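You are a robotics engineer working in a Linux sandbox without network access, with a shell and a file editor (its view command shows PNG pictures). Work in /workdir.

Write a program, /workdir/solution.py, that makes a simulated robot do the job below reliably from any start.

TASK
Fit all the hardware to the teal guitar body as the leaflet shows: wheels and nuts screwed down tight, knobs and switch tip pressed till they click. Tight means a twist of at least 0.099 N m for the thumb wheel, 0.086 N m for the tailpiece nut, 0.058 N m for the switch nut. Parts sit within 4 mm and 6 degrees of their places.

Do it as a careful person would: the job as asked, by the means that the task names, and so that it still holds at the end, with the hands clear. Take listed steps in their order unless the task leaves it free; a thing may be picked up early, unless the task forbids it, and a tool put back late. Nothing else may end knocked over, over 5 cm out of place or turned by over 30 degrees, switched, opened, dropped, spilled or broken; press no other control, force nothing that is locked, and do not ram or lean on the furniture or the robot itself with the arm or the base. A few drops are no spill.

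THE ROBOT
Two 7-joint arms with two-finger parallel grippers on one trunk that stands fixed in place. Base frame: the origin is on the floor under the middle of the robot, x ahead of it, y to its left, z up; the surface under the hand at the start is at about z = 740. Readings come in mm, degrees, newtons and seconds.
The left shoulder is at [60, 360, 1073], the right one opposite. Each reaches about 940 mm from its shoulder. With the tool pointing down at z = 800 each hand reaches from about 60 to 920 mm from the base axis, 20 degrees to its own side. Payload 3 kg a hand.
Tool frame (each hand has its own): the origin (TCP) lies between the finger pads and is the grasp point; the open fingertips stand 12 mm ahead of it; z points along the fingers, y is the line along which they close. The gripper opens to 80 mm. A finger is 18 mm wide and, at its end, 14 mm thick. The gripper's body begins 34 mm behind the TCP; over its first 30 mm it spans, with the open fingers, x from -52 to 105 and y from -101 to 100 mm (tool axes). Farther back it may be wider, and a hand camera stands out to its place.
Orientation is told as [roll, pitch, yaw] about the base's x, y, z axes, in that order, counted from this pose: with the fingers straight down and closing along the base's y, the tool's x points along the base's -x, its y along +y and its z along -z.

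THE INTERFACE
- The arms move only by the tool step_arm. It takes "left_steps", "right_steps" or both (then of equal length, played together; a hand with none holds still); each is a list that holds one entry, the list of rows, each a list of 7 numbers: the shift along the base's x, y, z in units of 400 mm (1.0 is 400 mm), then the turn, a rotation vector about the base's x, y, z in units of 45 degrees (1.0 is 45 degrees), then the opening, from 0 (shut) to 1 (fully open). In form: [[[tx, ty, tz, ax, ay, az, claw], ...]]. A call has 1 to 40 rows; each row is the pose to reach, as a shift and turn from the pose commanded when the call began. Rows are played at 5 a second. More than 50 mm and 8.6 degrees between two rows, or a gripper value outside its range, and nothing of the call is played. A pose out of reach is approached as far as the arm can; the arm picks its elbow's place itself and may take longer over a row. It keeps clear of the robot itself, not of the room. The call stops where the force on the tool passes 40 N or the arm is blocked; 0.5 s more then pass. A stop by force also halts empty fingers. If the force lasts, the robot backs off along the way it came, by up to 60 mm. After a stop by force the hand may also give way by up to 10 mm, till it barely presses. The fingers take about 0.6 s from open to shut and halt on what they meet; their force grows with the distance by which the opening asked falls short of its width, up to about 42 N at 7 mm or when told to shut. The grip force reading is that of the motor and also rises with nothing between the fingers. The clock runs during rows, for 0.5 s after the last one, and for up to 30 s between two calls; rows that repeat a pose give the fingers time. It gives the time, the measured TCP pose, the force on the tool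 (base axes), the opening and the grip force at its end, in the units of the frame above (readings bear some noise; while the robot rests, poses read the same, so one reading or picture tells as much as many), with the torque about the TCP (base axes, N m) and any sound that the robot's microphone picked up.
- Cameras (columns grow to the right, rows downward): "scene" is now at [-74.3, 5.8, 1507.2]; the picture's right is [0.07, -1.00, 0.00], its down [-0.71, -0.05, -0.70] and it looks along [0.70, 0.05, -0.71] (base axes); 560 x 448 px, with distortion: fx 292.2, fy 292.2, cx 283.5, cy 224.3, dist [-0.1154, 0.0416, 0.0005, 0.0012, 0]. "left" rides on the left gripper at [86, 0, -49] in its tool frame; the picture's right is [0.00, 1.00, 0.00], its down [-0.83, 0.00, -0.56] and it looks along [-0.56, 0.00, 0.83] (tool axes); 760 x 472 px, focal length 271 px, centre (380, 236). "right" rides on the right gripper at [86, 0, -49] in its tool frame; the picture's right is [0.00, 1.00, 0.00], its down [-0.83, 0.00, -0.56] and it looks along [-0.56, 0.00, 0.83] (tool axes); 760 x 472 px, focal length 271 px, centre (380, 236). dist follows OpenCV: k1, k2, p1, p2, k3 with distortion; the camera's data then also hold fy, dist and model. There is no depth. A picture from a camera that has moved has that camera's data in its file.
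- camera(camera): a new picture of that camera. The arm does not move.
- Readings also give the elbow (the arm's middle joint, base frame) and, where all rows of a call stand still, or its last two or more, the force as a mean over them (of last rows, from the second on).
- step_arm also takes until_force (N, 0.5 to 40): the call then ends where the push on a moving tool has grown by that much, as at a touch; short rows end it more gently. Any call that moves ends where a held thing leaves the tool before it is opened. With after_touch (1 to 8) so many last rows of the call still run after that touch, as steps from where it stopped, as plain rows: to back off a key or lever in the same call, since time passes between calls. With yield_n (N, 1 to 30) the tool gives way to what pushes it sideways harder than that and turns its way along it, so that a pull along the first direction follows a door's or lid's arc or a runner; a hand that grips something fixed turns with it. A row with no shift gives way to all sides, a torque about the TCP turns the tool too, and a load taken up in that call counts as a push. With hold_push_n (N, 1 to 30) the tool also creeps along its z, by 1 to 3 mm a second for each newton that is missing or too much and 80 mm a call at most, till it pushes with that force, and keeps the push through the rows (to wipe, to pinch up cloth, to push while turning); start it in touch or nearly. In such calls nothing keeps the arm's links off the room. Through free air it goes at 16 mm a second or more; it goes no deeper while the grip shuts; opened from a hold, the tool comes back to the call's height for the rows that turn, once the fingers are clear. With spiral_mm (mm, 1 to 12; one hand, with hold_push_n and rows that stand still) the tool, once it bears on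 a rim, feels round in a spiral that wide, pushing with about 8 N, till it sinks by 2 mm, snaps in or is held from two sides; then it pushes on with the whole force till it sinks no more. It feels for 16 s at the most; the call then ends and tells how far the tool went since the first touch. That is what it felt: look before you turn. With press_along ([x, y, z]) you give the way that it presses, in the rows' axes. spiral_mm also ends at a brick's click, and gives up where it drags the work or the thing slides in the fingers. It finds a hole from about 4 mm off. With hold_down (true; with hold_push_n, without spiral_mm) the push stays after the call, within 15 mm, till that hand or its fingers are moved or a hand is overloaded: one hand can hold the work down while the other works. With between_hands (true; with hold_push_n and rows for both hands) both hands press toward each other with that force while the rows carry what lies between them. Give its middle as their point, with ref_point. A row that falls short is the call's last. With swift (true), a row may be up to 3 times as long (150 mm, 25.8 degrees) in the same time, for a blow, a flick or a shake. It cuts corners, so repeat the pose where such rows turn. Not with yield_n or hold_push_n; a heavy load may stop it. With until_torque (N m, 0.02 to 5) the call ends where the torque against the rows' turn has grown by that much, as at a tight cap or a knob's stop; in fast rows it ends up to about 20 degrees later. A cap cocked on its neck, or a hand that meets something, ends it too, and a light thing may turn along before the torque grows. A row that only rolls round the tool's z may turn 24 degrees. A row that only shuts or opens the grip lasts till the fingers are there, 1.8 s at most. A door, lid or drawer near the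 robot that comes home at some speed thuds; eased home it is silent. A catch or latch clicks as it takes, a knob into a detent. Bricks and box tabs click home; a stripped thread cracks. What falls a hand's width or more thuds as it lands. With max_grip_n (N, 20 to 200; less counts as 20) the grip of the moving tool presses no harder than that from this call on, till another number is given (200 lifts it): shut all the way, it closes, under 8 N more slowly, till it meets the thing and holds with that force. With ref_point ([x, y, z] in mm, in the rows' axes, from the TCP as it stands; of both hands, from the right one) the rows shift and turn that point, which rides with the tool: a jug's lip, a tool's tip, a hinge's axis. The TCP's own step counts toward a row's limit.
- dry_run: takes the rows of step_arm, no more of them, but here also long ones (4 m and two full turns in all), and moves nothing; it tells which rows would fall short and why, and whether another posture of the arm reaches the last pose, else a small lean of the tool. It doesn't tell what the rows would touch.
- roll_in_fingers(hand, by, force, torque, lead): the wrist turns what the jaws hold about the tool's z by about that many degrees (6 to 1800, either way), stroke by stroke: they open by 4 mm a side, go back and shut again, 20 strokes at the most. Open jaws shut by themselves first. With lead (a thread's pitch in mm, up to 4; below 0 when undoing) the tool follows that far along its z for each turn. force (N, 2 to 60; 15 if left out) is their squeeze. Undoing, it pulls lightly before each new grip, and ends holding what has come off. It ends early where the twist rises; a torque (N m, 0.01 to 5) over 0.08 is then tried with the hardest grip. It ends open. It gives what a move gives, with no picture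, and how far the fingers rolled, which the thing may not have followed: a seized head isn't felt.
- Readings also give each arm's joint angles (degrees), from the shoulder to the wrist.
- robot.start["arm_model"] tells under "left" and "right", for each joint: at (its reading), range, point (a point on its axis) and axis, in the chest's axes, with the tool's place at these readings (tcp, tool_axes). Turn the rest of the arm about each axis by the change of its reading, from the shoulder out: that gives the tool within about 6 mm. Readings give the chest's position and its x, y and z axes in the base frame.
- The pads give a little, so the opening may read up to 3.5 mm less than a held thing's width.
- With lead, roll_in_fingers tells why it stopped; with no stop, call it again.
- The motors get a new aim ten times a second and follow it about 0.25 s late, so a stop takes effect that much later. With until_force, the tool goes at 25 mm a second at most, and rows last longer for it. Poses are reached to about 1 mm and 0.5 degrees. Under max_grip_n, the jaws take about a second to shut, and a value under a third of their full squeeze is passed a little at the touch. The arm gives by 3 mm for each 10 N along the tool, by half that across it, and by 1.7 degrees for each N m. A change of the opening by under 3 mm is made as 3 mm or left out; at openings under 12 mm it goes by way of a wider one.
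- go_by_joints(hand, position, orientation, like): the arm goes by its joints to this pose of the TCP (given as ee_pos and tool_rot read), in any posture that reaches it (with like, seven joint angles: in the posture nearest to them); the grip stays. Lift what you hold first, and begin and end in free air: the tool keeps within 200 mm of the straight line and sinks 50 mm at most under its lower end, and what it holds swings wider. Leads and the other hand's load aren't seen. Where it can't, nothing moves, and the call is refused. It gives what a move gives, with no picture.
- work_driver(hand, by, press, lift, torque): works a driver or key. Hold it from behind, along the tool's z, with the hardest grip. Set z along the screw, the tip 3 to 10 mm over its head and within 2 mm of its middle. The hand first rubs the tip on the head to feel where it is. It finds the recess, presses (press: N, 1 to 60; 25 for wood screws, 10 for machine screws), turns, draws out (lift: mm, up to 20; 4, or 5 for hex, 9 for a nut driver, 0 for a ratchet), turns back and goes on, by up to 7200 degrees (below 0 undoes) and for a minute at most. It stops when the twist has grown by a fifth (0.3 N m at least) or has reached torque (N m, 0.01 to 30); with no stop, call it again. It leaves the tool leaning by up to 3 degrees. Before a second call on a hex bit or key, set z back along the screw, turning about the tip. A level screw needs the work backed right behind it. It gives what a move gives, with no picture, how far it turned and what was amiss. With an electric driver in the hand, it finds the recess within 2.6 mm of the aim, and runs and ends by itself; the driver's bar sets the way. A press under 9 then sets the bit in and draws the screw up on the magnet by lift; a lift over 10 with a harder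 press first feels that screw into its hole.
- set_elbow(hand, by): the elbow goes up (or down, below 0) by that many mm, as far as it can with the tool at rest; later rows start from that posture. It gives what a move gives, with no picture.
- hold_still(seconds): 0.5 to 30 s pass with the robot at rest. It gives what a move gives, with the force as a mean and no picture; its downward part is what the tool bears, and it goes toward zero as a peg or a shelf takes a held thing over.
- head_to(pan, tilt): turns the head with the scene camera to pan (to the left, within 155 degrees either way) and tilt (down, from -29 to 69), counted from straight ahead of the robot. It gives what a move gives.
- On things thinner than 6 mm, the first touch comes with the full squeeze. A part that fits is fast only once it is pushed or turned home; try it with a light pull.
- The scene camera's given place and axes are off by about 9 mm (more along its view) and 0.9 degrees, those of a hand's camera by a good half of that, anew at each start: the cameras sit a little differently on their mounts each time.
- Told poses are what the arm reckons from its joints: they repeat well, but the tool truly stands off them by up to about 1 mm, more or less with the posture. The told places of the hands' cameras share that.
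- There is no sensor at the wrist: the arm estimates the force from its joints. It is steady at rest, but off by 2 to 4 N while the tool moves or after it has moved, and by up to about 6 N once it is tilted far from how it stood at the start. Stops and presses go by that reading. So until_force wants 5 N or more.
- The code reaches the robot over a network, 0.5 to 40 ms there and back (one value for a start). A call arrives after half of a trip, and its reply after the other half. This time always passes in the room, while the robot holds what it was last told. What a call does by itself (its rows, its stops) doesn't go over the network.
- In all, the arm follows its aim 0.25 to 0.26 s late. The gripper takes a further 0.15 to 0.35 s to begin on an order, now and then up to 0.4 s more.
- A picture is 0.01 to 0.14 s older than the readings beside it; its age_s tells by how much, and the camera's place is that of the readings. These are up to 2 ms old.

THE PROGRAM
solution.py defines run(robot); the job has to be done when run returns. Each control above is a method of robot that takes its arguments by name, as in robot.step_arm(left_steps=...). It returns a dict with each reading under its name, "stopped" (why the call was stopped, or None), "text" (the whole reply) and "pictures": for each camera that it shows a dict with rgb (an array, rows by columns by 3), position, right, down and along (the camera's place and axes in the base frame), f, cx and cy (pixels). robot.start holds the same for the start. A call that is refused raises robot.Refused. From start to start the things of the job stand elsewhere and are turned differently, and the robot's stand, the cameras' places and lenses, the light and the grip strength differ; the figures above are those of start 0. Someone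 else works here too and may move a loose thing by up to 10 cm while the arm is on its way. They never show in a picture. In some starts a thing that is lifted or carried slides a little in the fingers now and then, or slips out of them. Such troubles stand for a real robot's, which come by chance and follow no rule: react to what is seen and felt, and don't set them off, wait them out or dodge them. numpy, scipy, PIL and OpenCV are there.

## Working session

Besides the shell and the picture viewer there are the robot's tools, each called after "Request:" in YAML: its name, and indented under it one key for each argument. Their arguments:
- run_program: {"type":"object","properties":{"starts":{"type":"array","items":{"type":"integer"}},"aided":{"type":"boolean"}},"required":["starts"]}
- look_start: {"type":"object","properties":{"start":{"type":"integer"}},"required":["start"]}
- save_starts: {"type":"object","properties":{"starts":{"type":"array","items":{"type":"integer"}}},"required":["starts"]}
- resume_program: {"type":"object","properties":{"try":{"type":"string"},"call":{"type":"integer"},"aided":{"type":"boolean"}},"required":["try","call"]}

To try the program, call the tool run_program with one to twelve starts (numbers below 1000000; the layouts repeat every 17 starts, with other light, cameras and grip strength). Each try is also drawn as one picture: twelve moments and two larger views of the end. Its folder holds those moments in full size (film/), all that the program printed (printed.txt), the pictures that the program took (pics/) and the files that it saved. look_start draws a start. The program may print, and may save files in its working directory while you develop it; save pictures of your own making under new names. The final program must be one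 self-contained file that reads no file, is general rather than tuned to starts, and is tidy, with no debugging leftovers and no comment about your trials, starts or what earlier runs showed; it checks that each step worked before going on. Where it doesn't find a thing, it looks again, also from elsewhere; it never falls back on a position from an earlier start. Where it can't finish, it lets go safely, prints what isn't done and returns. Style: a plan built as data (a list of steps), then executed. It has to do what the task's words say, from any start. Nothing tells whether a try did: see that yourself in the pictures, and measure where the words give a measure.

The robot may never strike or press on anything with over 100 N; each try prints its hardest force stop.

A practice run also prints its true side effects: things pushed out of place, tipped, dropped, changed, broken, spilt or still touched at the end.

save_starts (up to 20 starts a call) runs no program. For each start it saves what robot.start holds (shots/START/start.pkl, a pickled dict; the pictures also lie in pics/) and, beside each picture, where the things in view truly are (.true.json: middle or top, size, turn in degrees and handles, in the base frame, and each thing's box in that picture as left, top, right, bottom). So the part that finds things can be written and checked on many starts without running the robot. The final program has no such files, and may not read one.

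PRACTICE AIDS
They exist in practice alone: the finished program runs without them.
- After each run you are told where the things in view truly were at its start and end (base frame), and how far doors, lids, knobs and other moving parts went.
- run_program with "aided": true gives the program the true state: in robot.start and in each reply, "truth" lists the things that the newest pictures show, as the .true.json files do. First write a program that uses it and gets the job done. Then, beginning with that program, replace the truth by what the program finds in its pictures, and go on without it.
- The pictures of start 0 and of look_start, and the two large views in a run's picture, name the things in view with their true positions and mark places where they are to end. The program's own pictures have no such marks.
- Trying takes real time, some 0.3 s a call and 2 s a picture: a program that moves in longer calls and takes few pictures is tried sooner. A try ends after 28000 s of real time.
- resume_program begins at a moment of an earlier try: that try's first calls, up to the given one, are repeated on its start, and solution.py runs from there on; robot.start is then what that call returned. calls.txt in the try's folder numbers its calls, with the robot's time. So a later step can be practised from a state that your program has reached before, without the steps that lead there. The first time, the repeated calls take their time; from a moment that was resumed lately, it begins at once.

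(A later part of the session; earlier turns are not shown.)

```bash
cd /workdir; cat src/30_view.py src/40_find.py
```

```text
# ---------------------------------------------------------------------------------------------
# Pictures, and fitting edges to them
# ---------------------------------------------------------------------------------------------


class View:
    """A picture with its camera's pose. A hand's picture also knows the tool's pose and opening."""

    def __init__(self, picture, tcp=None, gap=0.0, mount=np.zeros(6)):
        self.picture, self.gap = picture, gap
        self.camera = pose(picture['position'])
        self.camera[:3, :3] = np.transpose([picture['right'], picture['down'], picture['along']])
        self.blinds = []
        if tcp is not None:
            self.tool = self.camera @ np.linalg.inv(HAND_CAMERA)
            self.tool[:3, 3] = tcp
            self.blinds = [solid.placed(self.tool) for solid in finger_solids(gap)]
            self.remount(mount)
        self.tones = np.log(np.asarray(picture['rgb'], np.float32) + 12)

    def remount(self, mount):
        self.camera = self.tool @ HAND_CAMERA @ nudge(mount)

    def structure(self):
        """The picture's structure tensor, which tells the strength and the direction of its edges."""
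        bright = cv2.GaussianBlur(np.exp(self.tones / 2), (0, 0), 0.7)
        du, dv = (cv2.Sobel(bright, -1, *order, scale=1 / 8) for order in ((1, 0), (0, 1)))
        return cv2.GaussianBlur(np.dstack([(du * du).sum(2), (du * dv).sum(2), (dv * dv).sum(2)]), (0, 0), 0.8)

    @property
    def eye(self):
        return self.camera[:3, 3]

    def project(self, points):
        local = within(self.camera, points)
        flat = local[..., :2] / np.maximum(local[..., 2:], 1e-3)
        if 'dist' in self.picture:
            square = (flat ** 2).sum(-1, keepdims=True)
            flat = flat * (1 + self.picture['dist'][0] * square + self.picture['dist'][1] * square ** 2)
        focal = self.picture['f'], self.picture.get('fy', self.picture['f'])
        return np.clip(flat * focal + (self.picture['cx'] - 0.5, self.picture['cy'] - 0.5), -1e4, 1e4)

    def frames(self, points):
        """Which of the points lie within the picture."""
        pixels = self.project(points)
        return ((pixels > 4) & (pixels < np.array(self.tones.shape[1::-1]) - 5)).all(-1)

    def shows(self, points):
        """Which of the points lie within the picture, clear of the fingers and what they hold."""
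        seen = self.frames(points)
        for solid in self.blinds:
            seen &= ~solid.hides(points, self.eye, 1.5)
        return seen

    def sample(self, pixels, image=None):
        """The log colours (or the values of another image) at an array of rows of pixels."""
        return cv2.remap(self.tones if image is None else image, pixels.astype(np.float32), None,
                         cv2.INTER_LINEAR, borderMode=cv2.BORDER_REPLICATE)

    def across(self, edges):
        """The pixels of edge points, and the unit normals of the edges there."""
        pixels = self.project(edges[:, :3])
        along = self.project(edges[:, :3] + 0.05 * edges[:, 3:]) - pixels
        return pixels, along[:, ::-1] * (-1, 1) / (np.linalg.norm(along, axis=1, keepdims=True) + 1e-12)

    def find_edges(self, pixels, normals, reach):
        """For each pixel, the offset along its normal to the likeliest edge, and that edge's strength."""
        offsets = np.arange(-reach - 2, reach + 2.01, 0.25)
        probes = pixels[:, None] + offsets[:, None] * normals[:, None]
        along = normals[:, None, ::-1] * (-1, 1)
        profile = np.sqrt(np.exp(np.mean([self.sample(probes + k * along) for k in (-1, 0, 1)], axis=0)))
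        slope = np.linalg.norm(ndimage.gaussian_filter1d(profile, 2.5, axis=1, order=1), axis=2) * 4
        before, middle, after, offsets = slope[:, :-2], slope[:, 1:-1], slope[:, 2:], offsets[1:-1]
        peaks = (middle > before) & (middle >= after) & (np.abs(offsets) <= reach)
        best = np.arange(len(pixels)), (peaks * np.sqrt(middle) * np.exp(-0.5 * (offsets / reach) ** 2)).argmax(1)
        shift = 0.5 * (before - after)[best] / ((before - 2 * middle + after)[best] - 1e-9)
        return offsets[best[1]] + 0.25 * np.clip(shift, -1, 1), middle[best] * peaks[best]

    def support(self, edges, slack=1.3):
        """For each edge point, how clearly the picture shows an edge there, from 0 to 1."""
        if not len(edges):
            return np.zeros(0)
        offset, strength = self.find_edges(*self.across(edges), 2.0)
        return np.clip(strength / EDGE_STRENGTH - 0.25, 0, 1) * np.exp(-0.5 * (offset / slack) ** 2)


def fit_edges(sightings, spread, reaches):
    """Finds the parameters, near zero and of the given spread, that lay edges best on pictures.

    sightings(x) lists (view, edges, place); place(x) sets the view's camera and gives the edges' frame.
    """
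    x, weights = np.zeros(len(spread)), 1 / np.square(spread)
    for reach in reaches:
        normal_matrix, pull = np.diag(weights), -weights * x
        for view, edges, place in sightings(x):
            if len(edges) < 3:
                continue
            shifted = [view.project(carry(place(x + step), edges[:, :3])) for step in 0.01 * np.eye(len(x))]
            pixels, normals = view.across(moved(place(x), edges))
            slopes = ((np.array(shifted) - pixels) * normals).sum(2).T / 0.01
            offset, strength = view.find_edges(pixels, normals, reach)
            trust = np.clip(strength / EDGE_STRENGTH - 0.25, 0, 1.5) / (1 + (offset / (0.25 * reach + 0.15)) ** 2)
            normal_matrix += slopes.T @ (slopes * trust[:, None])
            pull += slopes.T @ (trust * offset)
        x = x + np.linalg.solve(normal_matrix, pull)
    return x


# ---------------------------------------------------------------------------------------------
# Finding things
# ---------------------------------------------------------------------------------------------


def level_grid(centre, half, cell, z):
    x, y = (np.arange(c - h, c + h + cell / 2, cell) for c, h in zip(centre, np.broadcast_to(half, 2)))
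    return np.stack(np.meshgrid(x, y, [z], indexing='ij'), -1)[:, :, 0]


def edge_responses(view, grid):
    """For each of eight directions, how clearly an edge runs that way at each point of a level grid."""
    pixels = view.project(grid).astype(np.float32)
    uu, uv, vv = np.moveaxis(view.sample(pixels, view.structure), 2, 0)
    per_x, per_y = np.gradient(pixels, axis=(0, 1))
    seen, responses = view.frames(grid), []
    for turn in np.arange(8, dtype=np.float32) * np.pi / 8:
        u, v = np.moveaxis(per_x * np.cos(turn) + per_y * np.sin(turn), 2, 0)
        along = np.abs(uu * u * u + 2 * uv * u * v + vv * v * v) / (u * u + v * v + 1e-9)
        response = (np.sqrt(np.abs(uu + vv - along)) - 1.3 * np.sqrt(along)) / EDGE_STRENGTH
        responses.append(np.where(seen, np.clip(response, 0, 1), 0.2).astype(np.float32))
    return responses


def match_level(view, edges, centre, half, z, yaws, cell):
    """Slides level edges over the plane at z. Gives the grid, and per cell the best score and its yaw."""
    border = int(np.linalg.norm(edges[:, :2], axis=1).max() / cell) + 2
    grid = level_grid(centre, np.asarray(half) + border * cell, cell, z)
    responses = {height: edge_responses(view, grid + (0, 0, height)) for height in set(edges[:, 2])}
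    grid = grid[border:-border, border:-border]
    best, best_yaw = np.zeros((2, *grid.shape[:2]), np.float32)
    for yaw in yaws:
        turned, score = moved(pose(yaw=yaw), edges), np.zeros_like(best)
        ways = np.round(np.arctan2(turned[:, 4], turned[:, 3]) * 8 / np.pi).astype(int) % 8
        for (i, j), height, way in zip(np.round(turned[:, :2] / cell).astype(int) + border, edges[:, 2], ways):
            score += responses[height][way][i:i + score.shape[0], j:j + score.shape[1]]
        best_yaw[score > best] = yaw
        best = np.maximum(best, score)
    return grid, best / len(edges), best_yaw


def shifted(frame, x):
    """The frame moved by x, y and z, and turned about its own upright by the yaw."""
    result = pose(yaw=x[3]) @ frame
    result[:3, 3] = frame[:3, 3] + x[:3]
    return result


def spot_teal(view):
    """Roughly where the body lies: the middle of the largest teal patch on the plane of its top."""
    grid = level_grid((600, 0), (450, 700), 5, BODY_TOP)
    tones = view.sample(view.project(grid))
    teal = (tones[..., 1:].min(2) - tones[..., 0] > 0.25) & view.frames(grid)
    labels, count = ndimage.label(ndimage.binary_opening(teal, iterations=2))
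    areas = np.bincount(labels.ravel())[1:] * 25
    return grid[labels == areas.argmax() + 1].mean(0) if count and areas.max() > 25000 else None


class Body:
    """The guitar body, with the parts that are on it."""

    def __init__(self, frame):
        self.frame, self.parts = frame, []

    def edges(self, view, frame):
        """The body's edges that the view would show, were it at that frame."""
        eye = within(frame, view.eye)
        far = OUTLINE[:, 4] * (eye[0] - OUTLINE[:, 0]) + 10 < OUTLINE[:, 3] * (eye[1] - OUTLINE[:, 1])
        edges = np.vstack([RECESSES, OUTLINE[far]] + [solid.edges(eye)[0] for solid in FITTINGS])
        edges = edges[view.shows(carry(frame, edges[:, :3]))]
        return unhidden(unhidden(edges, eye, FITTINGS), eye, self.parts, 1.5)

    def track(self, view, guess, reaches=(8, 6, 4, 3, 2, 1.5)):
        """The frame near the guess that fits the view, and the share of its edges found there."""
        def sightings(x):
            return [(view, self.edges(view, shifted(guess, x)), lambda x: shifted(guess, x))]
        frame = shifted(guess, fit_edges(sightings, (5, 5, 0.3, 3), reaches))
        support = view.support(moved(frame, self.edges(view, frame)))
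        return frame, support.sum() / max(len(support), 60)

    def search(self, view, centre, half, yaws):
        """The best frame in a square of the plane and among the yaws, and the share of its edges found."""
        grid, score, yaw = match_level(view, np.vstack([RECESSES[::2], OUTLINE]), centre, half, BODY_TOP, yaws, 2.0)
        best = np.unravel_index(score.argmax(), score.shape)
        return self.track(view, pose(grid[best], yaw[best]))


def pad_sightings(views, mount):
    for view in views:
        def on_tool(x, view=view):
            view.remount(mount + x[:6])
            return view.tool
        yield view, pad_edges(view.gap), on_tool


def mount_from_pads(views):
    """How a camera sits on its mount, from where it sees the dark pads beside the white fingers."""
    shifts = np.array(list(itertools.product(range(-14, 15), range(-14, 15), range(-26, 27, 2))), float)
    pairs = [((8.8, 11.8, z), (8.8, 6.5, z), 0.7) for z in (7, 2, -3)]
    pairs += [((x, 11, -8), (x, 5, -6), 0.7) for x in (4, -4)]
    pairs += [((8.8, y, 12), (8.8, y, 7.5), 0.3) for y in (4, 7)]
    score = 0
    for view, side, (light, dark, cap) in itertools.product(views, (1, -1), pairs):
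        local = within(HAND_CAMERA, (np.array([light, dark]) + (0, view.gap / 2, 0)) * (1, side, 1))
        local = local[:, None] - shifts
        pixels = local[..., :2] / local[..., 2:] * view.picture['f'] + (view.picture['cx'], view.picture['cy'])
        step = -np.diff(view.sample(pixels - 0.5).mean(2), axis=0)[0]
        score = score + np.minimum(step if cap > 0.5 else np.abs(step), cap)
    mount = np.r_[shifts[np.argmax(score)], 0, 0, 0]
    return mount + fit_edges(lambda x: pad_sightings(views, mount), MOUNT_SPREAD, (5, 4, 3, 2, 2))


def calibrate(views, body, mount):
    """Refines a camera's mount on the pads and the body. Gives it, and the share of edges found."""
    def sightings(x):
        yield from pad_sightings(views, mount)
        for view in views:
            def on_body(x, view=view):
                view.remount(mount + x[:6])
                return shifted(body.frame, x[6:])
            yield view, body.edges(view, on_body(x))[::2], on_body
    x = fit_edges(sightings, MOUNT_SPREAD + (4, 4, 0.6, 2), (12, 10, 8, 6, 5, 4, 3, 2, 1.5, 1.5))
    share = min(view.support(moved(place(x), edges)).mean() for view, edges, place in sightings(x))
    body.frame = shifted(body.frame, x[6:])
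    return mount + x[:6], share
```

```bash
cd /workdir; cat src/45_parts.py src/47_room.py; cat off.py; cat lib1.py
```

```text
@dataclass
class Part:
    kind: Kind
    frame: np.ndarray
    score: float = 1.0

    @property
    def solid(self):
        return self.kind.solid.placed(self.frame)

    @property
    def middle(self):
        return carry(self.frame, (0, 0, self.kind.solid.height / 2))

    def edges(self, view, screens=()):
        """The outline, creases and marks that the view would show of it."""
        return [unhidden(edges[view.shows(edges[:, :3])], view.eye, screens, 1.0)
                for edges in self.solid.edges(view.eye)]


def refine(part, views, screens=(), reaches=(4, 3, 2, 1.5)):
    """The part, slid and turned on its support till its edges fit the views."""
    centre = pose(part.middle)

    def place(x):
        return shifted(centre, x) @ np.linalg.inv(centre) @ part.frame

    def sightings(x):
        for view in views:
            edges = np.vstack(Part(part.kind, place(x)).edges(view, screens))
            yield view, moved(np.linalg.inv(place(x)), edges), place
    return Part(part.kind, place(fit_edges(sightings, (3, 3, 0.2, 6 if part.kind.turns else 0.01), reaches)))


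def colour_match(part, view):
    """How well the part's top and sides, against what lies round it, have its colour; from 0 to 1."""
    solid = part.solid
    sides = moved(solid.frame, solid.rim(0.4 * solid.height, 0.2))
    sides = sides[~solid.hides(sides[:, :3], view.eye, -0.5)]
    around = moved(solid.frame, solid.rim(0, -9))
    around = around[~solid.hides(around[:, :3], view.eye, 3)]
    top = moved(solid.frame, solid.rim(solid.height, solid.inset + 2))
    top, sides, around = (np.median(view.sample(view.project(edges[None, :, :3]))[0], axis=0) if len(edges) else None
                          for edges in (top, sides, around))
    red, green, blue = (np.array([top, top if sides is None else sides]) - (0 if around is None else around)).T
    light = (red + green + blue) / 3
    tints = {'top': light[0], 'darkest': light.min(), 'warmth': (red - blue).max(), 'redness': (red - green).max()}
    return max(np.prod([np.clip(min(tints[tint] - low, high - tints[tint]) / 0.15 + 1, 0, 1)
                        for tint, (low, high) in look.items()]) for look in COLOURS[part.kind.colour])


def appraise(part, views, screens=()):
    """How surely the views show this part there, from 0 to 1. Near views count most."""
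    scores, weights = [0.0], [1e-9]
    for view in views:
        outline, creases, marks = part.edges(view, screens)
        share = len(outline) / len(part.solid.edges(view.eye)[0])
        if share > 0.5:
            groups = [(view.support(edges, 0.7 if part.solid.round else 1.2).mean(), weight)
                      for edges, weight in ((outline, 3), (creases, 1), (marks, 2)) if len(edges) > 3]
            scores.append(np.average([g[0] for g in groups], weights=[g[1] for g in groups]) * colour_match(part, view))
            weights.append((300 * share / np.linalg.norm(view.eye - part.middle)) ** 3)
    return float(np.average(scores, weights=weights))


def propose(view, kind, centre, half, base):
    """Poses on the level `base` at which the view may show such a part."""
    solid = kind.solid
    if kind.turns == 360:
        edges = rectangle(0, 0, solid.half[0], solid.height, solid.size[0])
    else:
        edges = moved(kind.rest, np.vstack([solid.rim(solid.height, solid.inset), solid.rim(0), *solid.marks[:2]]))
    cell, yaws = (1.25, range(0, kind.turns // 2 or 1, 15)) if solid.round else (2.0, range(0, 180, 3))
    grid, score, yaw = match_level(view, edges[::1 + len(edges) // 90], centre, half, base, yaws, cell)
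    peaks = np.argwhere((score == ndimage.maximum_filter(score, 7)) & (score > 0.35))
    for i, j in sorted(peaks, key=lambda peak: -score[tuple(peak)]):
        for flip in range(0, kind.turns or 1, 180):
            yield Part(kind, pose((*grid[i, j, :2], base), yaw[i, j] + flip) @ kind.rest)


def find_parts(views, kinds, centre, half, base, allowed, screens=()):
    """The parts of these kinds that the views show, best first, each at a place of its own."""
    found = []
    for kind, view in itertools.product(kinds, views):
        likely = (part for part in propose(view, kind, centre, half, base)
                  if allowed(part.middle) and view.shows(part.middle[None])[0] and colour_match(part, view) > 0.3)
        for part in itertools.islice(likely, 8):
            part = refine(refine(part, [view], screens, (3, 2)), views, screens, (2, 1.5))
            part.score = appraise(part, views, screens)
            found.append(part)
    chosen = []
    for part in sorted(found, key=lambda part: -part.score):
        if part.score > 0.35 and not any(overlap(part, other) for other in chosen):
            chosen.append(part)
    return chosen


def overlap(a, b):
    """Whether two parts would take up the same room, seen from above."""
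    return any(p.solid.distance(np.r_[q.middle[:2], p.middle[2]][None])[0] < 0.7 * q.kind.solid.half[1]
               for p, q in ((a, b), (b, a)))


def find_table_front(views, body):
    """The x of the table's front edge: the last long, straight edge before the body. None if unseen."""
    grid = level_grid((body.frame[0, 3] - 270, body.frame[1, 3]), (150, 560), 1.5, TABLE)
    beside = np.abs(grid[0, :, 1] - body.frame[1, 3]) > 230
    along_y = np.max([edge_responses(view, grid)[4] for view in views], axis=0)[:, beside].mean(1)
    rows = np.flatnonzero(along_y > 0.7)
    return grid[rows[-1], 0, 0] - 2 if len(rows) else None


def find_leaflet(views, wall, body):
    """The frame of the leaflet that leans before the wall, and the share of its edges found."""
    places = level_grid((wall - 210, body.frame[1, 3]), (70, 280), 4, TABLE).reshape(-1, 1, 3)
    edges, trials = LEAFLET_EDGES[::3], []
    for yaw in range(-8, 9, 2):
        turned, score = moved(pose(yaw=yaw), edges), 0
        for view in views:
            pixels = view.project(places + turned[:, :3])
            u, v = np.moveaxis(view.project(places + turned[:, :3] + turned[:, 3:]) - pixels, 2, 0)
            uu, uv, vv = np.moveaxis(view.sample(pixels, view.structure), 2, 0)
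            along = np.abs(uu * u * u + 2 * uv * u * v + vv * v * v) / (u * u + v * v + 1e-9)
            response = np.clip((np.sqrt(np.abs(uu + vv - along)) - 1.3 * np.sqrt(along)) / EDGE_STRENGTH * 2, 0, 1)
            score = score + np.where(view.frames(places + turned[:, :3]), response, 0.2).mean(1)
        trials.append((score.max(), yaw, places[score.argmax(), 0]))
    _, yaw, place = max(trials, key=lambda trial: trial[0])
    guess = pose(place, yaw)

    def sightings(x):
        for view in views:
            edges = LEAFLET_EDGES[view.shows(carry(shifted(guess, x), LEAFLET_EDGES[:, :3]))]
            yield view, edges, lambda x: shifted(guess, x)
    x = fit_edges(sightings, (5, 5, 0.5, 2), (4, 3, 2, 2))
    support = np.concatenate([view.support(moved(place(x), edges)) for view, edges, place in sightings(x)])
    return shifted(guess, x), support.sum() / max(len(support), 150)


from main import *
import vlib,pickle,glob,os,time
np.set_printoptions(precision=2,suppress=True,linewidth=200)
def V(run,name,mount=np.zeros(6)):
    p=vlib.load(run,name)
    if 'dist' in p: v=View(p); v.truth=p['truth']; return v
    n='left' if np.linalg.norm(p['arm']['left_ee_pos']-p['position'])<np.linalg.norm(p['arm']['right_ee_pos']-p['position']) else 'right'
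    v=View(p,p['arm'][n+'_ee_pos'],p['arm'][n+'_finger_gap'],mount); v.truth=p['truth']; v.hand=n; return v
def SV(i,name,mount=np.zeros(6)): return V(os.path.basename(glob.glob(f'runs/01[01]_start{i}')[0]),name,mount)
def overlay(v,edges,s=2,box=None,col=(255,0,0),im=None):
    if im is None: im=cv2.resize(v.picture['rgb'],None,fx=s,fy=s,interpolation=cv2.INTER_CUBIC)
    for a in v.project(edges[:,:3]): cv2.circle(im,tuple(np.round((a+0.5)*s-0.5).astype(int).tolist()),1 if s>2 else 0,col,-1)
    return im if box is None else im[box[1]*s:box[3]*s,box[0]*s:box[2]*s]
NAMES={'guitar bridge':BRIDGE,**{k.name:k for k in KINDS}}
M=pickle.load(open('mounts.pkl','rb'))
def survey(i,names=('AL','AR','BL','BR')): return [SV(i,n,M[i,n[-1]][0]) for n in names]
def true_parts(i):
    T={(t['name'],tuple(t['centre'])):t for t in SV(i,'S').truth}
    for v in survey(i):
        for t in v.truth:
            if not any(k[0]==t['name'] and np.linalg.norm(np.subtract(k[1],t['centre']))<3 for k in T): T[t['name'],tuple(t['centre'])]=t
    return [Part(NAMES[t['name']],pose((*t['centre'][:2],740),t['yaw']+90)@NAMES[t['name']].rest) for t in T.values() if t['name'] in NAMES]
def rayof(v,u,w): return v.camera[:3,:3]@[(u-379.5)/v.picture['f'],(w-235.5)/v.picture['f'],1]
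def hitz(v,u,w,z): d=rayof(v,u,w); return v.eye+d*(z-v.eye[2])/d[2]
def tri(obs):
    A=0;b=0
    for v,u,w in obs:
        d=rayof(v,u,w); d/=np.linalg.norm(d); P=np.eye(3)-np.outer(d,d); A=A+P; b=b+P@v.eye
    return np.linalg.solve(A,b)
import numpy as np, cv2, pickle, time
from scipy.spatial.transform import Rotation as Rot
R0=np.diag([-1.,1.,-1.])
def rot_of(rpy): return Rot.from_euler('xyz',rpy,degrees=True).as_matrix()@R0
def YP(yaw,pitch=0): return rot_of([0,pitch,yaw])
CAM_P=np.array([86.,0,-49]); CAM_A=np.array([-0.5628,0,0.8266])
class Hand:
    def __init__(s,robot,name,r=None):
        s.robot=robot; s.name=name; s.read(r or robot.start); s.sync(); s.g=min(1,s.gap/80) if r is None and s.r[name+'_finger_force']<10 else 0
    def read(s,r):
        s.r=r; n=s.name; s.rpy=r[n+'_tool_rot']; s.q=r[n+'_joint angles']
        s.mp=np.array(r[n+'_ee_pos'],float); s.mR=rot_of(s.rpy); s.gap=r[n+'_finger_gap']; s.f=np.array(r[n+'_ft_force']); s.tq=np.array(r[n+'_ft_torque'])
    def sync(s):
        s.p=s.mp.copy(); s.pitch=s.rpy[1]; sh=360 if s.name=='left' else -360; sg=-1 if s.name=='left' else 1
        phi=np.degrees(np.arctan2(s.p[1]-sh,s.p[0]-60))+45*sg
        s.yaw=(s.rpy[2]-phi+180)%360-180+phi; s.R=s.mR.copy()
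    def path(s,p=None,yaw=None,pitch=None,g=None,step=45,ang=8,hold=0,frm=None):
        p0,y0,t0,g0=frm or (s.p,s.yaw,s.pitch,s.g)
        p=p0 if p is None else np.array(p,float); yaw=y0 if yaw is None else yaw; pitch=t0 if pitch is None else pitch; g=g0 if g is None else g
        n=max(1,int(np.ceil(max(np.linalg.norm(p-p0)/step,np.hypot(yaw-y0,pitch-t0)/ang))))
        w=[(p0+(p-p0)*i/n,y0+(yaw-y0)*i/n,t0+(pitch-t0)*i/n,g) for i in range(1,n+1)]
        return w+[w[-1]]*hold
    def move(s,p=None,yaw=None,pitch=None,g=None,step=45,ang=8,hold=0,**kw):
        return play({s:s.path(p,yaw,pitch,g,step,ang,hold)},**kw)
    def pic(s,name=None):
        r=s.robot.camera(camera=s.name); r['arm']=s.r
        if name: pickle.dump(r,open(name+'.pkl','wb'))
        return r
def play(paths,**kw):
    n=max(len(w) for w in paths.values()); robot=next(iter(paths)).robot
    paths={h:w+[w[-1]]*(n-len(w)) for h,w in paths.items()}
    for i in range(0,n,40):
        steps={h.name+'_steps':[[[float(x) for x in np.r_[(p-h.p)/400,Rot.from_matrix(YP(y,t)@h.R.T).as_rotvec(degrees=True)/45,g]] for p,y,t,g in w[i:i+40]]] for h,w in paths.items()}
        r=robot.step_arm(**steps,**kw)
        for h,w in paths.items():
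            h.read(r); h.p,h.yaw,h.pitch,h.g=w[i:i+40][-1]; h.R=YP(h.yaw,h.pitch)
            if r['stopped'] or 'hold_push_n' in kw: h.sync()
        if r['stopped']: break
    return r
def show(a,tag,r=None):
    r=r or a.r; n=a.name
    extra=[l for l in r['text'].split('\n') if not l.startswith(('left_','right_','chest','head','t:','left joints','right joints'))]
    print(tag,'t',r['t'],a.mp,r[n+'_tool_rot'],'F',a.f,'T',a.tq,'gap',a.gap,r[n+'_finger_force'],'|',' / '.join(extra)[:200],flush=True)
def camat(cam,yaw,pitch): return np.array(cam,float)-YP(yaw,pitch)@CAM_P
def truth(r,name): return [(t['centre'],t['yaw'],t['tilt']) for t in r['truth'] if t['name']==name]
```

```bash
cd /workdir; cat ex6.py; head -c 5000 runs/013_start3/printed.txt
```

```text
def Rz(a): a=np.radians(a); return np.array([[np.cos(a),-np.sin(a)],[np.sin(a),np.cos(a)]])
def near(y,c=0): return (y-c+90)%180-90+c
def run(robot):
    L=Hand(robot,'left'); R=Hand(robot,'right'); S=robot.start
    (gx,gy,_),gyaw,_=truth(S,'guitar body')[0]
    def G(x,y): return np.array([gx,gy])+Rz(gyaw)@[x-4.2,y+0.7]
    play({L:L.path([420,450,1000],0,0),R:R.path([420,-450,1000],0,0)})
    def look(h,name,tag=None):
        r=h.pic(tag); print('    truth',name,truth(r,name))
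    def pick(h,xy,z,yaw,w):
        h.move([*xy[:2],850],yaw,0,min(1,(w+16)/80)); h.move([*xy[:2],z],hold=1); h.move(g=0,hold=3); show(h,'grip'); h.move([*xy[:2],860])
    def insert(h,xy,z,yaw,name,push=8,tag='x'):
        h.move([*xy,860],yaw); h.move([*xy,z],hold=1); look(h,name,tag+'hover')
        h.move(hold=10,hold_push_n=push,spiral_mm=3); show(h,'spiral'); look(h,name,tag+'in')
    def release(h,name,tag='x'):
        h.move(g=(h.gap+8)/80,hold=2); h.move(h.p+[0,0,60],hold=1); look(h,name,tag+'out')
    def screw(h,name,lead,hi,lo,w,n=12,tq=0.2):
        op=(w+7)/80
        for i in range(n):
            W=h.path(g=op,hold=2); W+=h.path(yaw=hi,ang=23.9,frm=W[-1]); W+=h.path(g=0,hold=2,frm=W[-1]); play({h:W}); 
            r=h.move(h.p-[0,0,lead*(hi-lo)/360],lo,ang=23.9,until_torque=tq); show(h,f'stroke {h.q}')
            if i%2==0 or r['stopped']: look(h,name)
            if r['stopped']: break
        for i in range(6):
            h.move(yaw=h.yaw-3,hold=3); show(h,'slow')
        look(h,name,'tight')
    def az(h,xy): return np.degrees(np.arctan2(xy[1]+360,xy[0]-60))
    if gx==497:
        pick(R,truth(S,'thumb wheel')[1][0],753,0,22); p=G(-55,-37); insert(R,p,824,0,'thumb wheel'); screw(R,'thumb wheel',0.8,az(R,p)+195,az(R,p)-100,22); release(R,'thumb wheel')
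    if gx==495:
        c,y,_=truth(S,'tailpiece')[0]; pick(L,c,753,near(y+90),18); insert(L,G(-107,0),822,gyaw+90,'tailpiece',tag='t'); release(L,'tailpiece','t'); L.move([420,450,1000],0,0)
        pick(R,truth(S,'tailpiece nut')[1][0],753,0,22); p=G(-107,-41); insert(R,p,822,0,'tailpiece nut'); screw(R,'tailpiece nut',1.0,az(R,p)+195,az(R,p)-100,22); release(R,'tailpiece nut')
    if gx==565:
        c,y,_=truth(S,'black pickup')[0]; pick(L,c,772,near(y+90,-30),38); insert(L,G(0,0),818,gyaw+90,'black pickup',tag='p'); release(L,'black pickup','p')
        c,y,_=truth(S,'pickup ring')[1]; pick(L,c,753,near(y+90),50); insert(L,G(0,0),812,gyaw+90,'pickup ring',tag='r'); release(L,'pickup ring','r')
        c,y,_=truth(S,'guitar bridge')[0]; pick(L,c,753,near(y+90),14); insert(L,G(-55,0),824,gyaw+90,'guitar bridge',tag='b'); release(L,'guitar bridge','b')
    if gx==618:
        pick(R,truth(S,'switch ring')[0][0],766,0,36); p=G(125,86); insert(R,p,816,0,'switch ring',tag='s'); release(R,'switch ring','s')
        pick(R,[647,-301],753,0,20); insert(R,p,809,0,'switch nut',tag='n'); screw(R,'switch nut',0.8,80,-70,20,tq=0.15); release(R,'switch nut')
    if gx==559:
        for k,(nm,i,xy,w) in enumerate((('cream knob',0,(-33,-96),25),('black knob',1,(-77,-125),25))):
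            pick(R,truth(S,nm)[i][0],756,0,25); p=G(*xy); insert(R,p,815,0,nm,push=8 if k==0 else 25,tag=f'k{k}')
            if k==0:
                for j in range(14): R.move(R.p-[0,0,1.0],hold=2); show(R,'press')
            look(R,nm); R.move(R.p+[0,0,8],until_force=6,step=1); show(R,'pull'); release(R,nm,f'k{k}')
    if gx in (462,478,449,516):
        for h,o,sg in ((R,L,1),(L,R,-1)):
            for k,(yaw,g,d,z) in enumerate(((-55,1,70,130),(-10,0,50,110),(40,0.5,80,150),(90,1,50,120),(135,0.25,70,140),(180,0,40,120),(225,0.75,70,140))):
                yaw*=sg; c=np.r_[G(-10,0)-d*Rz(yaw)[:,0],782+z]
                h.move(camat(c,yaw,0),yaw,0,g,hold=3); h.pic(f'D{k}'+h.name[0].upper()); print(h.q)
            h.move(h.p+[0,0,50],0); h.move([400,-420*sg,1000],0,0,1)
    if gx==439:
        R.move([400,-60,880],0,0,0.3); 
        for k,y in enumerate((0,90,180)):
            R.move(yaw=y,ang=23); L.move(camat([400,170,900],-90,-55),-90,-55,hold=2); L.pic(f'H{k}'); pickle.dump(R.r,open(f'HR{k}.pkl','wb'))
        L.move([420,450,1000],0,0); R.move([420,-450,1000],0,0)
        for yaw,pitch in ((0,-35),(0,-25),(0,50),(0,62)):
            L.move([520,430,850],yaw,pitch,0.2); L.move([520,430,790]); L.move([520,430,740],step=2,until_force=6); show(L,f'tilt {pitch} {L.q}'); L.move([520,430,850])
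        L.move(pitch=0)
[352, -336, 753] -90 0 ['stopped', 'every row is in reach', 'pictures'] every row is in reach
[352, -336, 753] 0 0 ['stopped', 'every row is in reach', 'pictures'] every row is in reach
[352, -336, 753] 90 0 ['stopped', 'every row is in reach', 'pictures'] every row is in reach
[352, -336, 753] 180 0 ['stopped', 'right hand would fall short', 'pictures'] right hand would fall short: row 3 (row 3: joint 3, 7 at its end (1 is at the shoulder); short by 32.0 mm and 0.0 degrees; another posture of the arm reaches the last pose)
[293, -360, 753] -90 0 ['stopped', 'right hand would fall short', 'pictures'] right hand would fall short: row 1 (row 1: joint 4 at its end (1 is at the shoulder); short by 27.0 mm and 15.0 degrees; another posture of the arm reaches the last pose)
[293, -360, 753] 0 0 ['stopped', 'right hand would fall short', 'pictures'] right hand would fall short: row 1 (row 1: joint 4 at its end (1 is at the shoulder); short by 26.0 mm and 0.0 degrees; another posture of the arm reaches the last pose)
[293, -360, 753] 90 0 ['stopped', 'right hand would fall short', 'pictures'] right hand would fall short: row 1 (row 1: joint 4 at its end (1 is at the shoulder); short by 27.0 mm and 15.0 degrees; another posture of the arm reaches the last pose)
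[293, -360, 753] 180 0 ['stopped', 'right hand would fall short', 'pictures'] right hand would fall short: row 2, 3 (row 2: joint 4, 7 at its end (1 is at the shoulder); short by 34.0 mm and 19.0 degrees; another posture of the arm reaches the last pose)
[270, -100, 753] -90 0 ['stopped', 'every row is in reach', 'pictures'] every row is in reach
[270, -100, 753] 0 0 ['stopped', 'every row is in reach', 'pictures'] every row is in reach
[270, -100, 753] 90 0 ['stopped', 'every row is in reach', 'pictures'] every row is in reach
[270, -100, 753] 180 0 ['stopped', 'every row is in reach', 'pictures'] every row is in reach
[293, -360, 753] 180 0 ['stopped', 'right hand would fall short', 'pictures'] right hand would fall short: row 2, 3 (row 2: joint 4, 7 at its end (1 is at the shoulder); short by 34.0 mm and 19.0 degrees; another posture of the arm reaches the last pose)
[293, -360, 753] 180 20 ['stopped', 'right hand would fall short', 'pictures'] right hand would fall short: row 2, 3 (row 2: joint 4 at its end (1 is at the shoulder); short by 69.0 mm and 42.0 degrees; another posture of the arm reaches the last pose)
[293, -360, 753] 180 -20 ['stopped', 'every row is in reach', 'pictures'] every row is in reach
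[933, -360, 753] 180 25 ['stopped', 'right hand would fall short', 'pictures'] right hand would fall short: row 3 (row 3: the arm is stretched; short by 24.0 mm and 0.0 degrees; no clear posture reaches the last pose from here)
[933, -360, 753] 180 30 ['stopped', 'every row is in reach', 'pictures'] every row is in reach
[933, -360, 753] 180 35 ['stopped', 'every row is in reach', 'pictures'] every row is in reach
[933, -360, 753] 180 40 ['stopped', 'every row is in reach', 'pictures'] every row is in reach
[933, -360, 753] 180 45 ['stopped', 'every row is in reach', 'pictures'] every row is in reach
a t 4.9 [ 351.6 -336.3  849.7] [0.2, 0.1, -0.1] F [ 0.6 -1.7  1.6] T [0.31 0.1  0.08] gap 39.9 0.0 | 
[-33.2, -16.1, 49.4, 173.4, 36.5, 21.1, -19.5]
t: 7.2
left_ee_pos: [329.8, 559.8, 1000.2]
left_tool_rot: [0.0, 0.0, -0.1]
left_ft_force: [-0.1, -1.0, 1.1]
left_ft_torque: [-0.05, -0.15, 0.09]
left_finger_gap: 79.9
left_finger_force: 0.1
left_joint angles: [-7.7, -37.5, -30.3, 160.9, -22.1, 54.7, -19.4]
left_elbow: [-79.9, 383.1, 1367.1]
right_ee_pos: [352.1, -336.0, 770.2]
right_tool_rot: [0.2, 0.0, 0.1]
right_ft_force: [0.9, 0.5, -0.3]
right_ft_torque: [-0.02, 0.13, -0.03]
right_finger_gap: 39.9
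right_finger_force: 0.1
right_joint angles: [-85.1, -40.0, 115.4, 162.2, 93.0, 35.7, -57.0]
right_elbow: [114.9, -124.1, 1292.0]
right joints allow a turn about the tool's z of: [170.0, -150.0]
chest position: [-0.1, 0.0, 1073.1]
chest axes: [[1.0, 0.0, 0.0001], [0.0, 1.0, 0.0001], [-0.0001, -0.0001, 1.0]]
head pan, tilt: [-0.8, 49.4]
```

```bash
cd /workdir; cat t2.py t5.py t7.py vlib.py par.sh; cat ex5.py; ls runs shots
```

```text
from off import *
out={}
for i in vlib.STARTS:
    S=SV(i,'S'); c=spot_teal(S); g=[t for t in S.truth if t['name']=='guitar body'][0]
    for h in 'RL':
        t0=time.time(); Vs=[SV(i,n+h) for n in ('C0','C1')]; m=mount_from_pads(Vs)
        for v in Vs: v.remount(m)
        b=Body(None); b.frame,sh=b.search(Vs[0],c[:2],80,range(0,360,3))
        m2,sh2=calibrate(Vs,b,m); out[i,h]=(m2,b.frame)
        print(i,h,(c[:2]-g['centre'][:2]).round(),m[:3],round(sh,2),m2,round(sh2,2),within(b.frame,g['centre'])[:2],round(b.frame[2,3],1),round(wrap(heading(b.frame)-g['yaw']),2),round(time.time()-t0,1))
pickle.dump(out,open('mounts.pkl','wb'))
from off import *
import sys
SMALL=[k for k in KINDS if k.solid.round]; BIG=[k for k in KINDS if not k.solid.round]
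for i in map(int,sys.argv[1:]):
    t0=time.time(); b=M[i,'R'][1]; P=true_parts(i); gx,gy=b[:2,3]
    scr=[span((-180,170),(-120,115),(-42,0)).placed(b)]
    poly=CONTOUR.astype(np.float32)
    allowed=lambda p: cv2.pointPolygonTest(poly,tuple(within(b,p)[:2]),True)<-5 and not (p[0]>gx+190 and gy-280<p[1]<gy+60)
    F=find_parts(survey(i,('AL','BL')),BIG,(gx+95,gy+380),(300,330),740,allowed,scr)+find_parts(survey(i,('AR','BR')),SMALL,(gx+95,gy-230),(300,330),740,allowed,scr)
    msg=[]; lo=1
    for p in P:
        m=[f for f in F if np.linalg.norm(f.middle-p.middle)<6]
        if not m: msg.append(f'MISS {p.kind.name} {p.middle[:2]}')
        elif m[0].kind is not p.kind: msg.append(f'WRONG {p.kind.name}->{m[0].kind.name} {m[0].score:.2f}')
        elif m[0].score<0.6: msg.append(f'low {p.kind.name} {m[0].score:.2f}')
        F=[f for f in F if not any(f is a for a in m)]
    print(i,round(time.time()-t0),msg,[(f.kind.name,f.middle[:2].round().tolist(),round(f.score,2)) for f in F if f.score>0.45],flush=True)
from off import *
import sys
for i in map(int,sys.argv[1:]):
    t0=time.time(); b=Body(M[i,'R'][1]); Vs=survey(i); f=find_table_front(Vs[:2],b)
    if f is None: print(i,'no front'); f=b.frame[0,3]-205
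    L,sh=find_leaflet(Vs+survey(i,('C0R','C0L')),f+600,b)
    g=level_grid((f+620,b.frame[1,3]+350),(80,120),1,TABLE); r=edge_responses(Vs[2],g)[4].mean(1); pk=[int(g[k,0,0]-f) for k in range(1,len(r)-1) if r[k]>0.3 and r[k]>=r[k-1] and r[k]>r[k+1]]
    print(i,'front',round(f),'body',(b.frame[:2,3]-[f,0]).round(),'leaf',(L[:2,3]-[f,b.frame[1,3]]).round(),round(heading(L),1),round(sh,2),'back',pk,'switch-leaf',within(L,carry(b.frame,(125,86,0)))[0].round(),round(time.time()-t0))
if sys.argv[1]=='0':
    L0=V('004_start2','leaf0'); L0.remount(M[2,L0.hand[0].upper()][0]); B=survey(2)[2]
    print('sill',tri([(L0,521,266),(B,160,376)]),tri([(L0,534,244),(B,172,348)]),hitz(B,400,299,740),hitz(B,193,298,742),hitz(B,130,297,742))
import pickle,numpy as np,cv2
from PIL import Image
def load(run,name):
    r=pickle.load(open(f'runs/{run}/{name}.pkl','rb'))
    p=list(r['pictures'].values())[0]; p['arm']=r.get('arm'); p['truth']=r.get('truth')
    return p
def sheet(ims,cols,out,scale=1):
    ims=[cv2.resize(i,None,fx=scale,fy=scale,interpolation=cv2.INTER_CUBIC if scale>1 else cv2.INTER_AREA) for i in ims]
    h=max(i.shape[0] for i in ims); w=max(i.shape[1] for i in ims)
    ims=[np.pad(i if i.ndim==3 else np.dstack([i]*3),((0,h-i.shape[0]),(0,w-i.shape[1]),(0,0))) for i in ims]
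    while len(ims)%cols: ims.append(ims[0]*0)
    Image.fromarray(np.vstack([np.hstack(ims[i:i+cols]) for i in range(0,len(ims),cols)]).astype(np.uint8)).save(out)
def proj(p,X):
    d=np.asarray(X,float)-p['position']; z=d@p['along']; x=d@p['right']/z; y=d@p['down']/z
    if 'dist' in p:
        k1,k2,p1,p2,k3=p['dist']; r2=x*x+y*y; s=1+k1*r2+k2*r2*r2+k3*r2**3
        x,y=x*s+2*p1*x*y+p2*(r2+2*x*x), y*s+p1*(r2+2*y*y)+2*p2*x*y
    uv=np.stack([p['cx']+p['f']*x,p['cy']+p.get('fy',p['f'])*y],-1)
    uv[z<1]=-1e4
    return uv
def ray(p,u,v):
    K=np.array([[p['f'],0,p['cx']],[0,p.get('fy',p['f']),p['cy']],[0,0,1]])
    x,y=cv2.undistortPoints(np.array([[[u,v]]],float),K,p.get('dist',np.zeros(5)))[0,0]
    return p['along']+x*p['right']+y*p['down']
def hit(p,u,v,z):
    d=ray(p,u,v); return p['position']+d*(z-p['position'][2])/d[2]
def ortho(p,x0,x1,y0,y1,z,res):
    xs=np.arange(x1,x0,-res); ys=np.arange(y1,y0,-res)
    X,Y=np.meshgrid(xs,ys,indexing='ij'); uv=proj(p,np.stack([X,Y,X*0+z],-1)).astype(np.float32)
    return cv2.remap(p['rgb'],uv[...,0],uv[...,1],cv2.INTER_CUBIC)
def start(i): return pickle.load(open(f'shots/{i}/start.pkl','rb'))
import glob,os
def surv(i,name):
    run=[os.path.basename(d) for d in glob.glob(f'runs/01[01]_start{i}')][0]
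    return load(run,name)
STARTS=[i for i in range(17) if i!=14]
export OMP_NUM_THREADS=1 OPENBLAS_NUM_THREADS=1; (python $1 0 1 2 3 4 5 6 7 > /tmp/a.txt 2>&1 & python $1 8 9 10 11 12 13 15 16 > /tmp/b.txt 2>&1; wait); cat /tmp/a.txt /tmp/b.txt
def run(robot):
    t0=time.time()
    L=Hand(robot,'left'); R=Hand(robot,'right')
    gx,gy=truth(robot.start,'guitar body')[0][0][:2]
    def both(l,r,name):
        x=play({L:L.path(*l,hold=1),R:R.path(*r,hold=1)})
        if x['stopped']: print(name,x['stopped'])
        L.pic(name+'L'); R.pic(name+'R')
    both((camat([gx-75,gy+400,1070],0,20),0,20),(camat([gx-75,gy-300,1070],0,20),0,20),'A')
    pickle.dump(robot.camera(camera='scene'),open('S.pkl','wb'))
    both((camat([gx+75,gy+380,1020],0,0),0,0),(camat([gx+75,gy-320,1020],0,0),0,0),'B')
    for h,o,sg in ((R,L,1),(L,R,-1)):
        for k,(yaw,g) in enumerate(((0,1),(90*sg,0.3))):
            c=np.array([gx,gy,782])+np.array([-85*np.cos(np.radians(yaw)),-85*np.sin(np.radians(yaw)),190])
            P={h:h.path(camat(c,yaw,0),yaw,0,g,hold=2)}
            if k==0: P[o]=o.path([400,420*sg,1000],0,0,1)
            x=play(P); h.pic(f'C{k}'+h.name[0].upper())
            if x['stopped']: print(k,x['stopped'])
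        if h is R: R.move([400,-420,1000],0,0,1)
    print(time.time()-t0,t0)
runs:
002_start1
003_start2
004_start2
005_start2
006_start2
007_start2
008_start2
009_start2
010_start0
010_start1
010_start5
010_start8
011_start10
011_start11
011_start12
011_start13
011_start15
011_start16
011_start2
011_start3
011_start4
011_start6
011_start7
011_start9
012_start10
012_start13
012_start15
012_start16
012_start3
012_start4
012_start5
012_start6
012_start7
012_start8
013_start3

shots:
0
1
10
11
12
13
14
15
16
2
3
4
5
6
7
8
9
```

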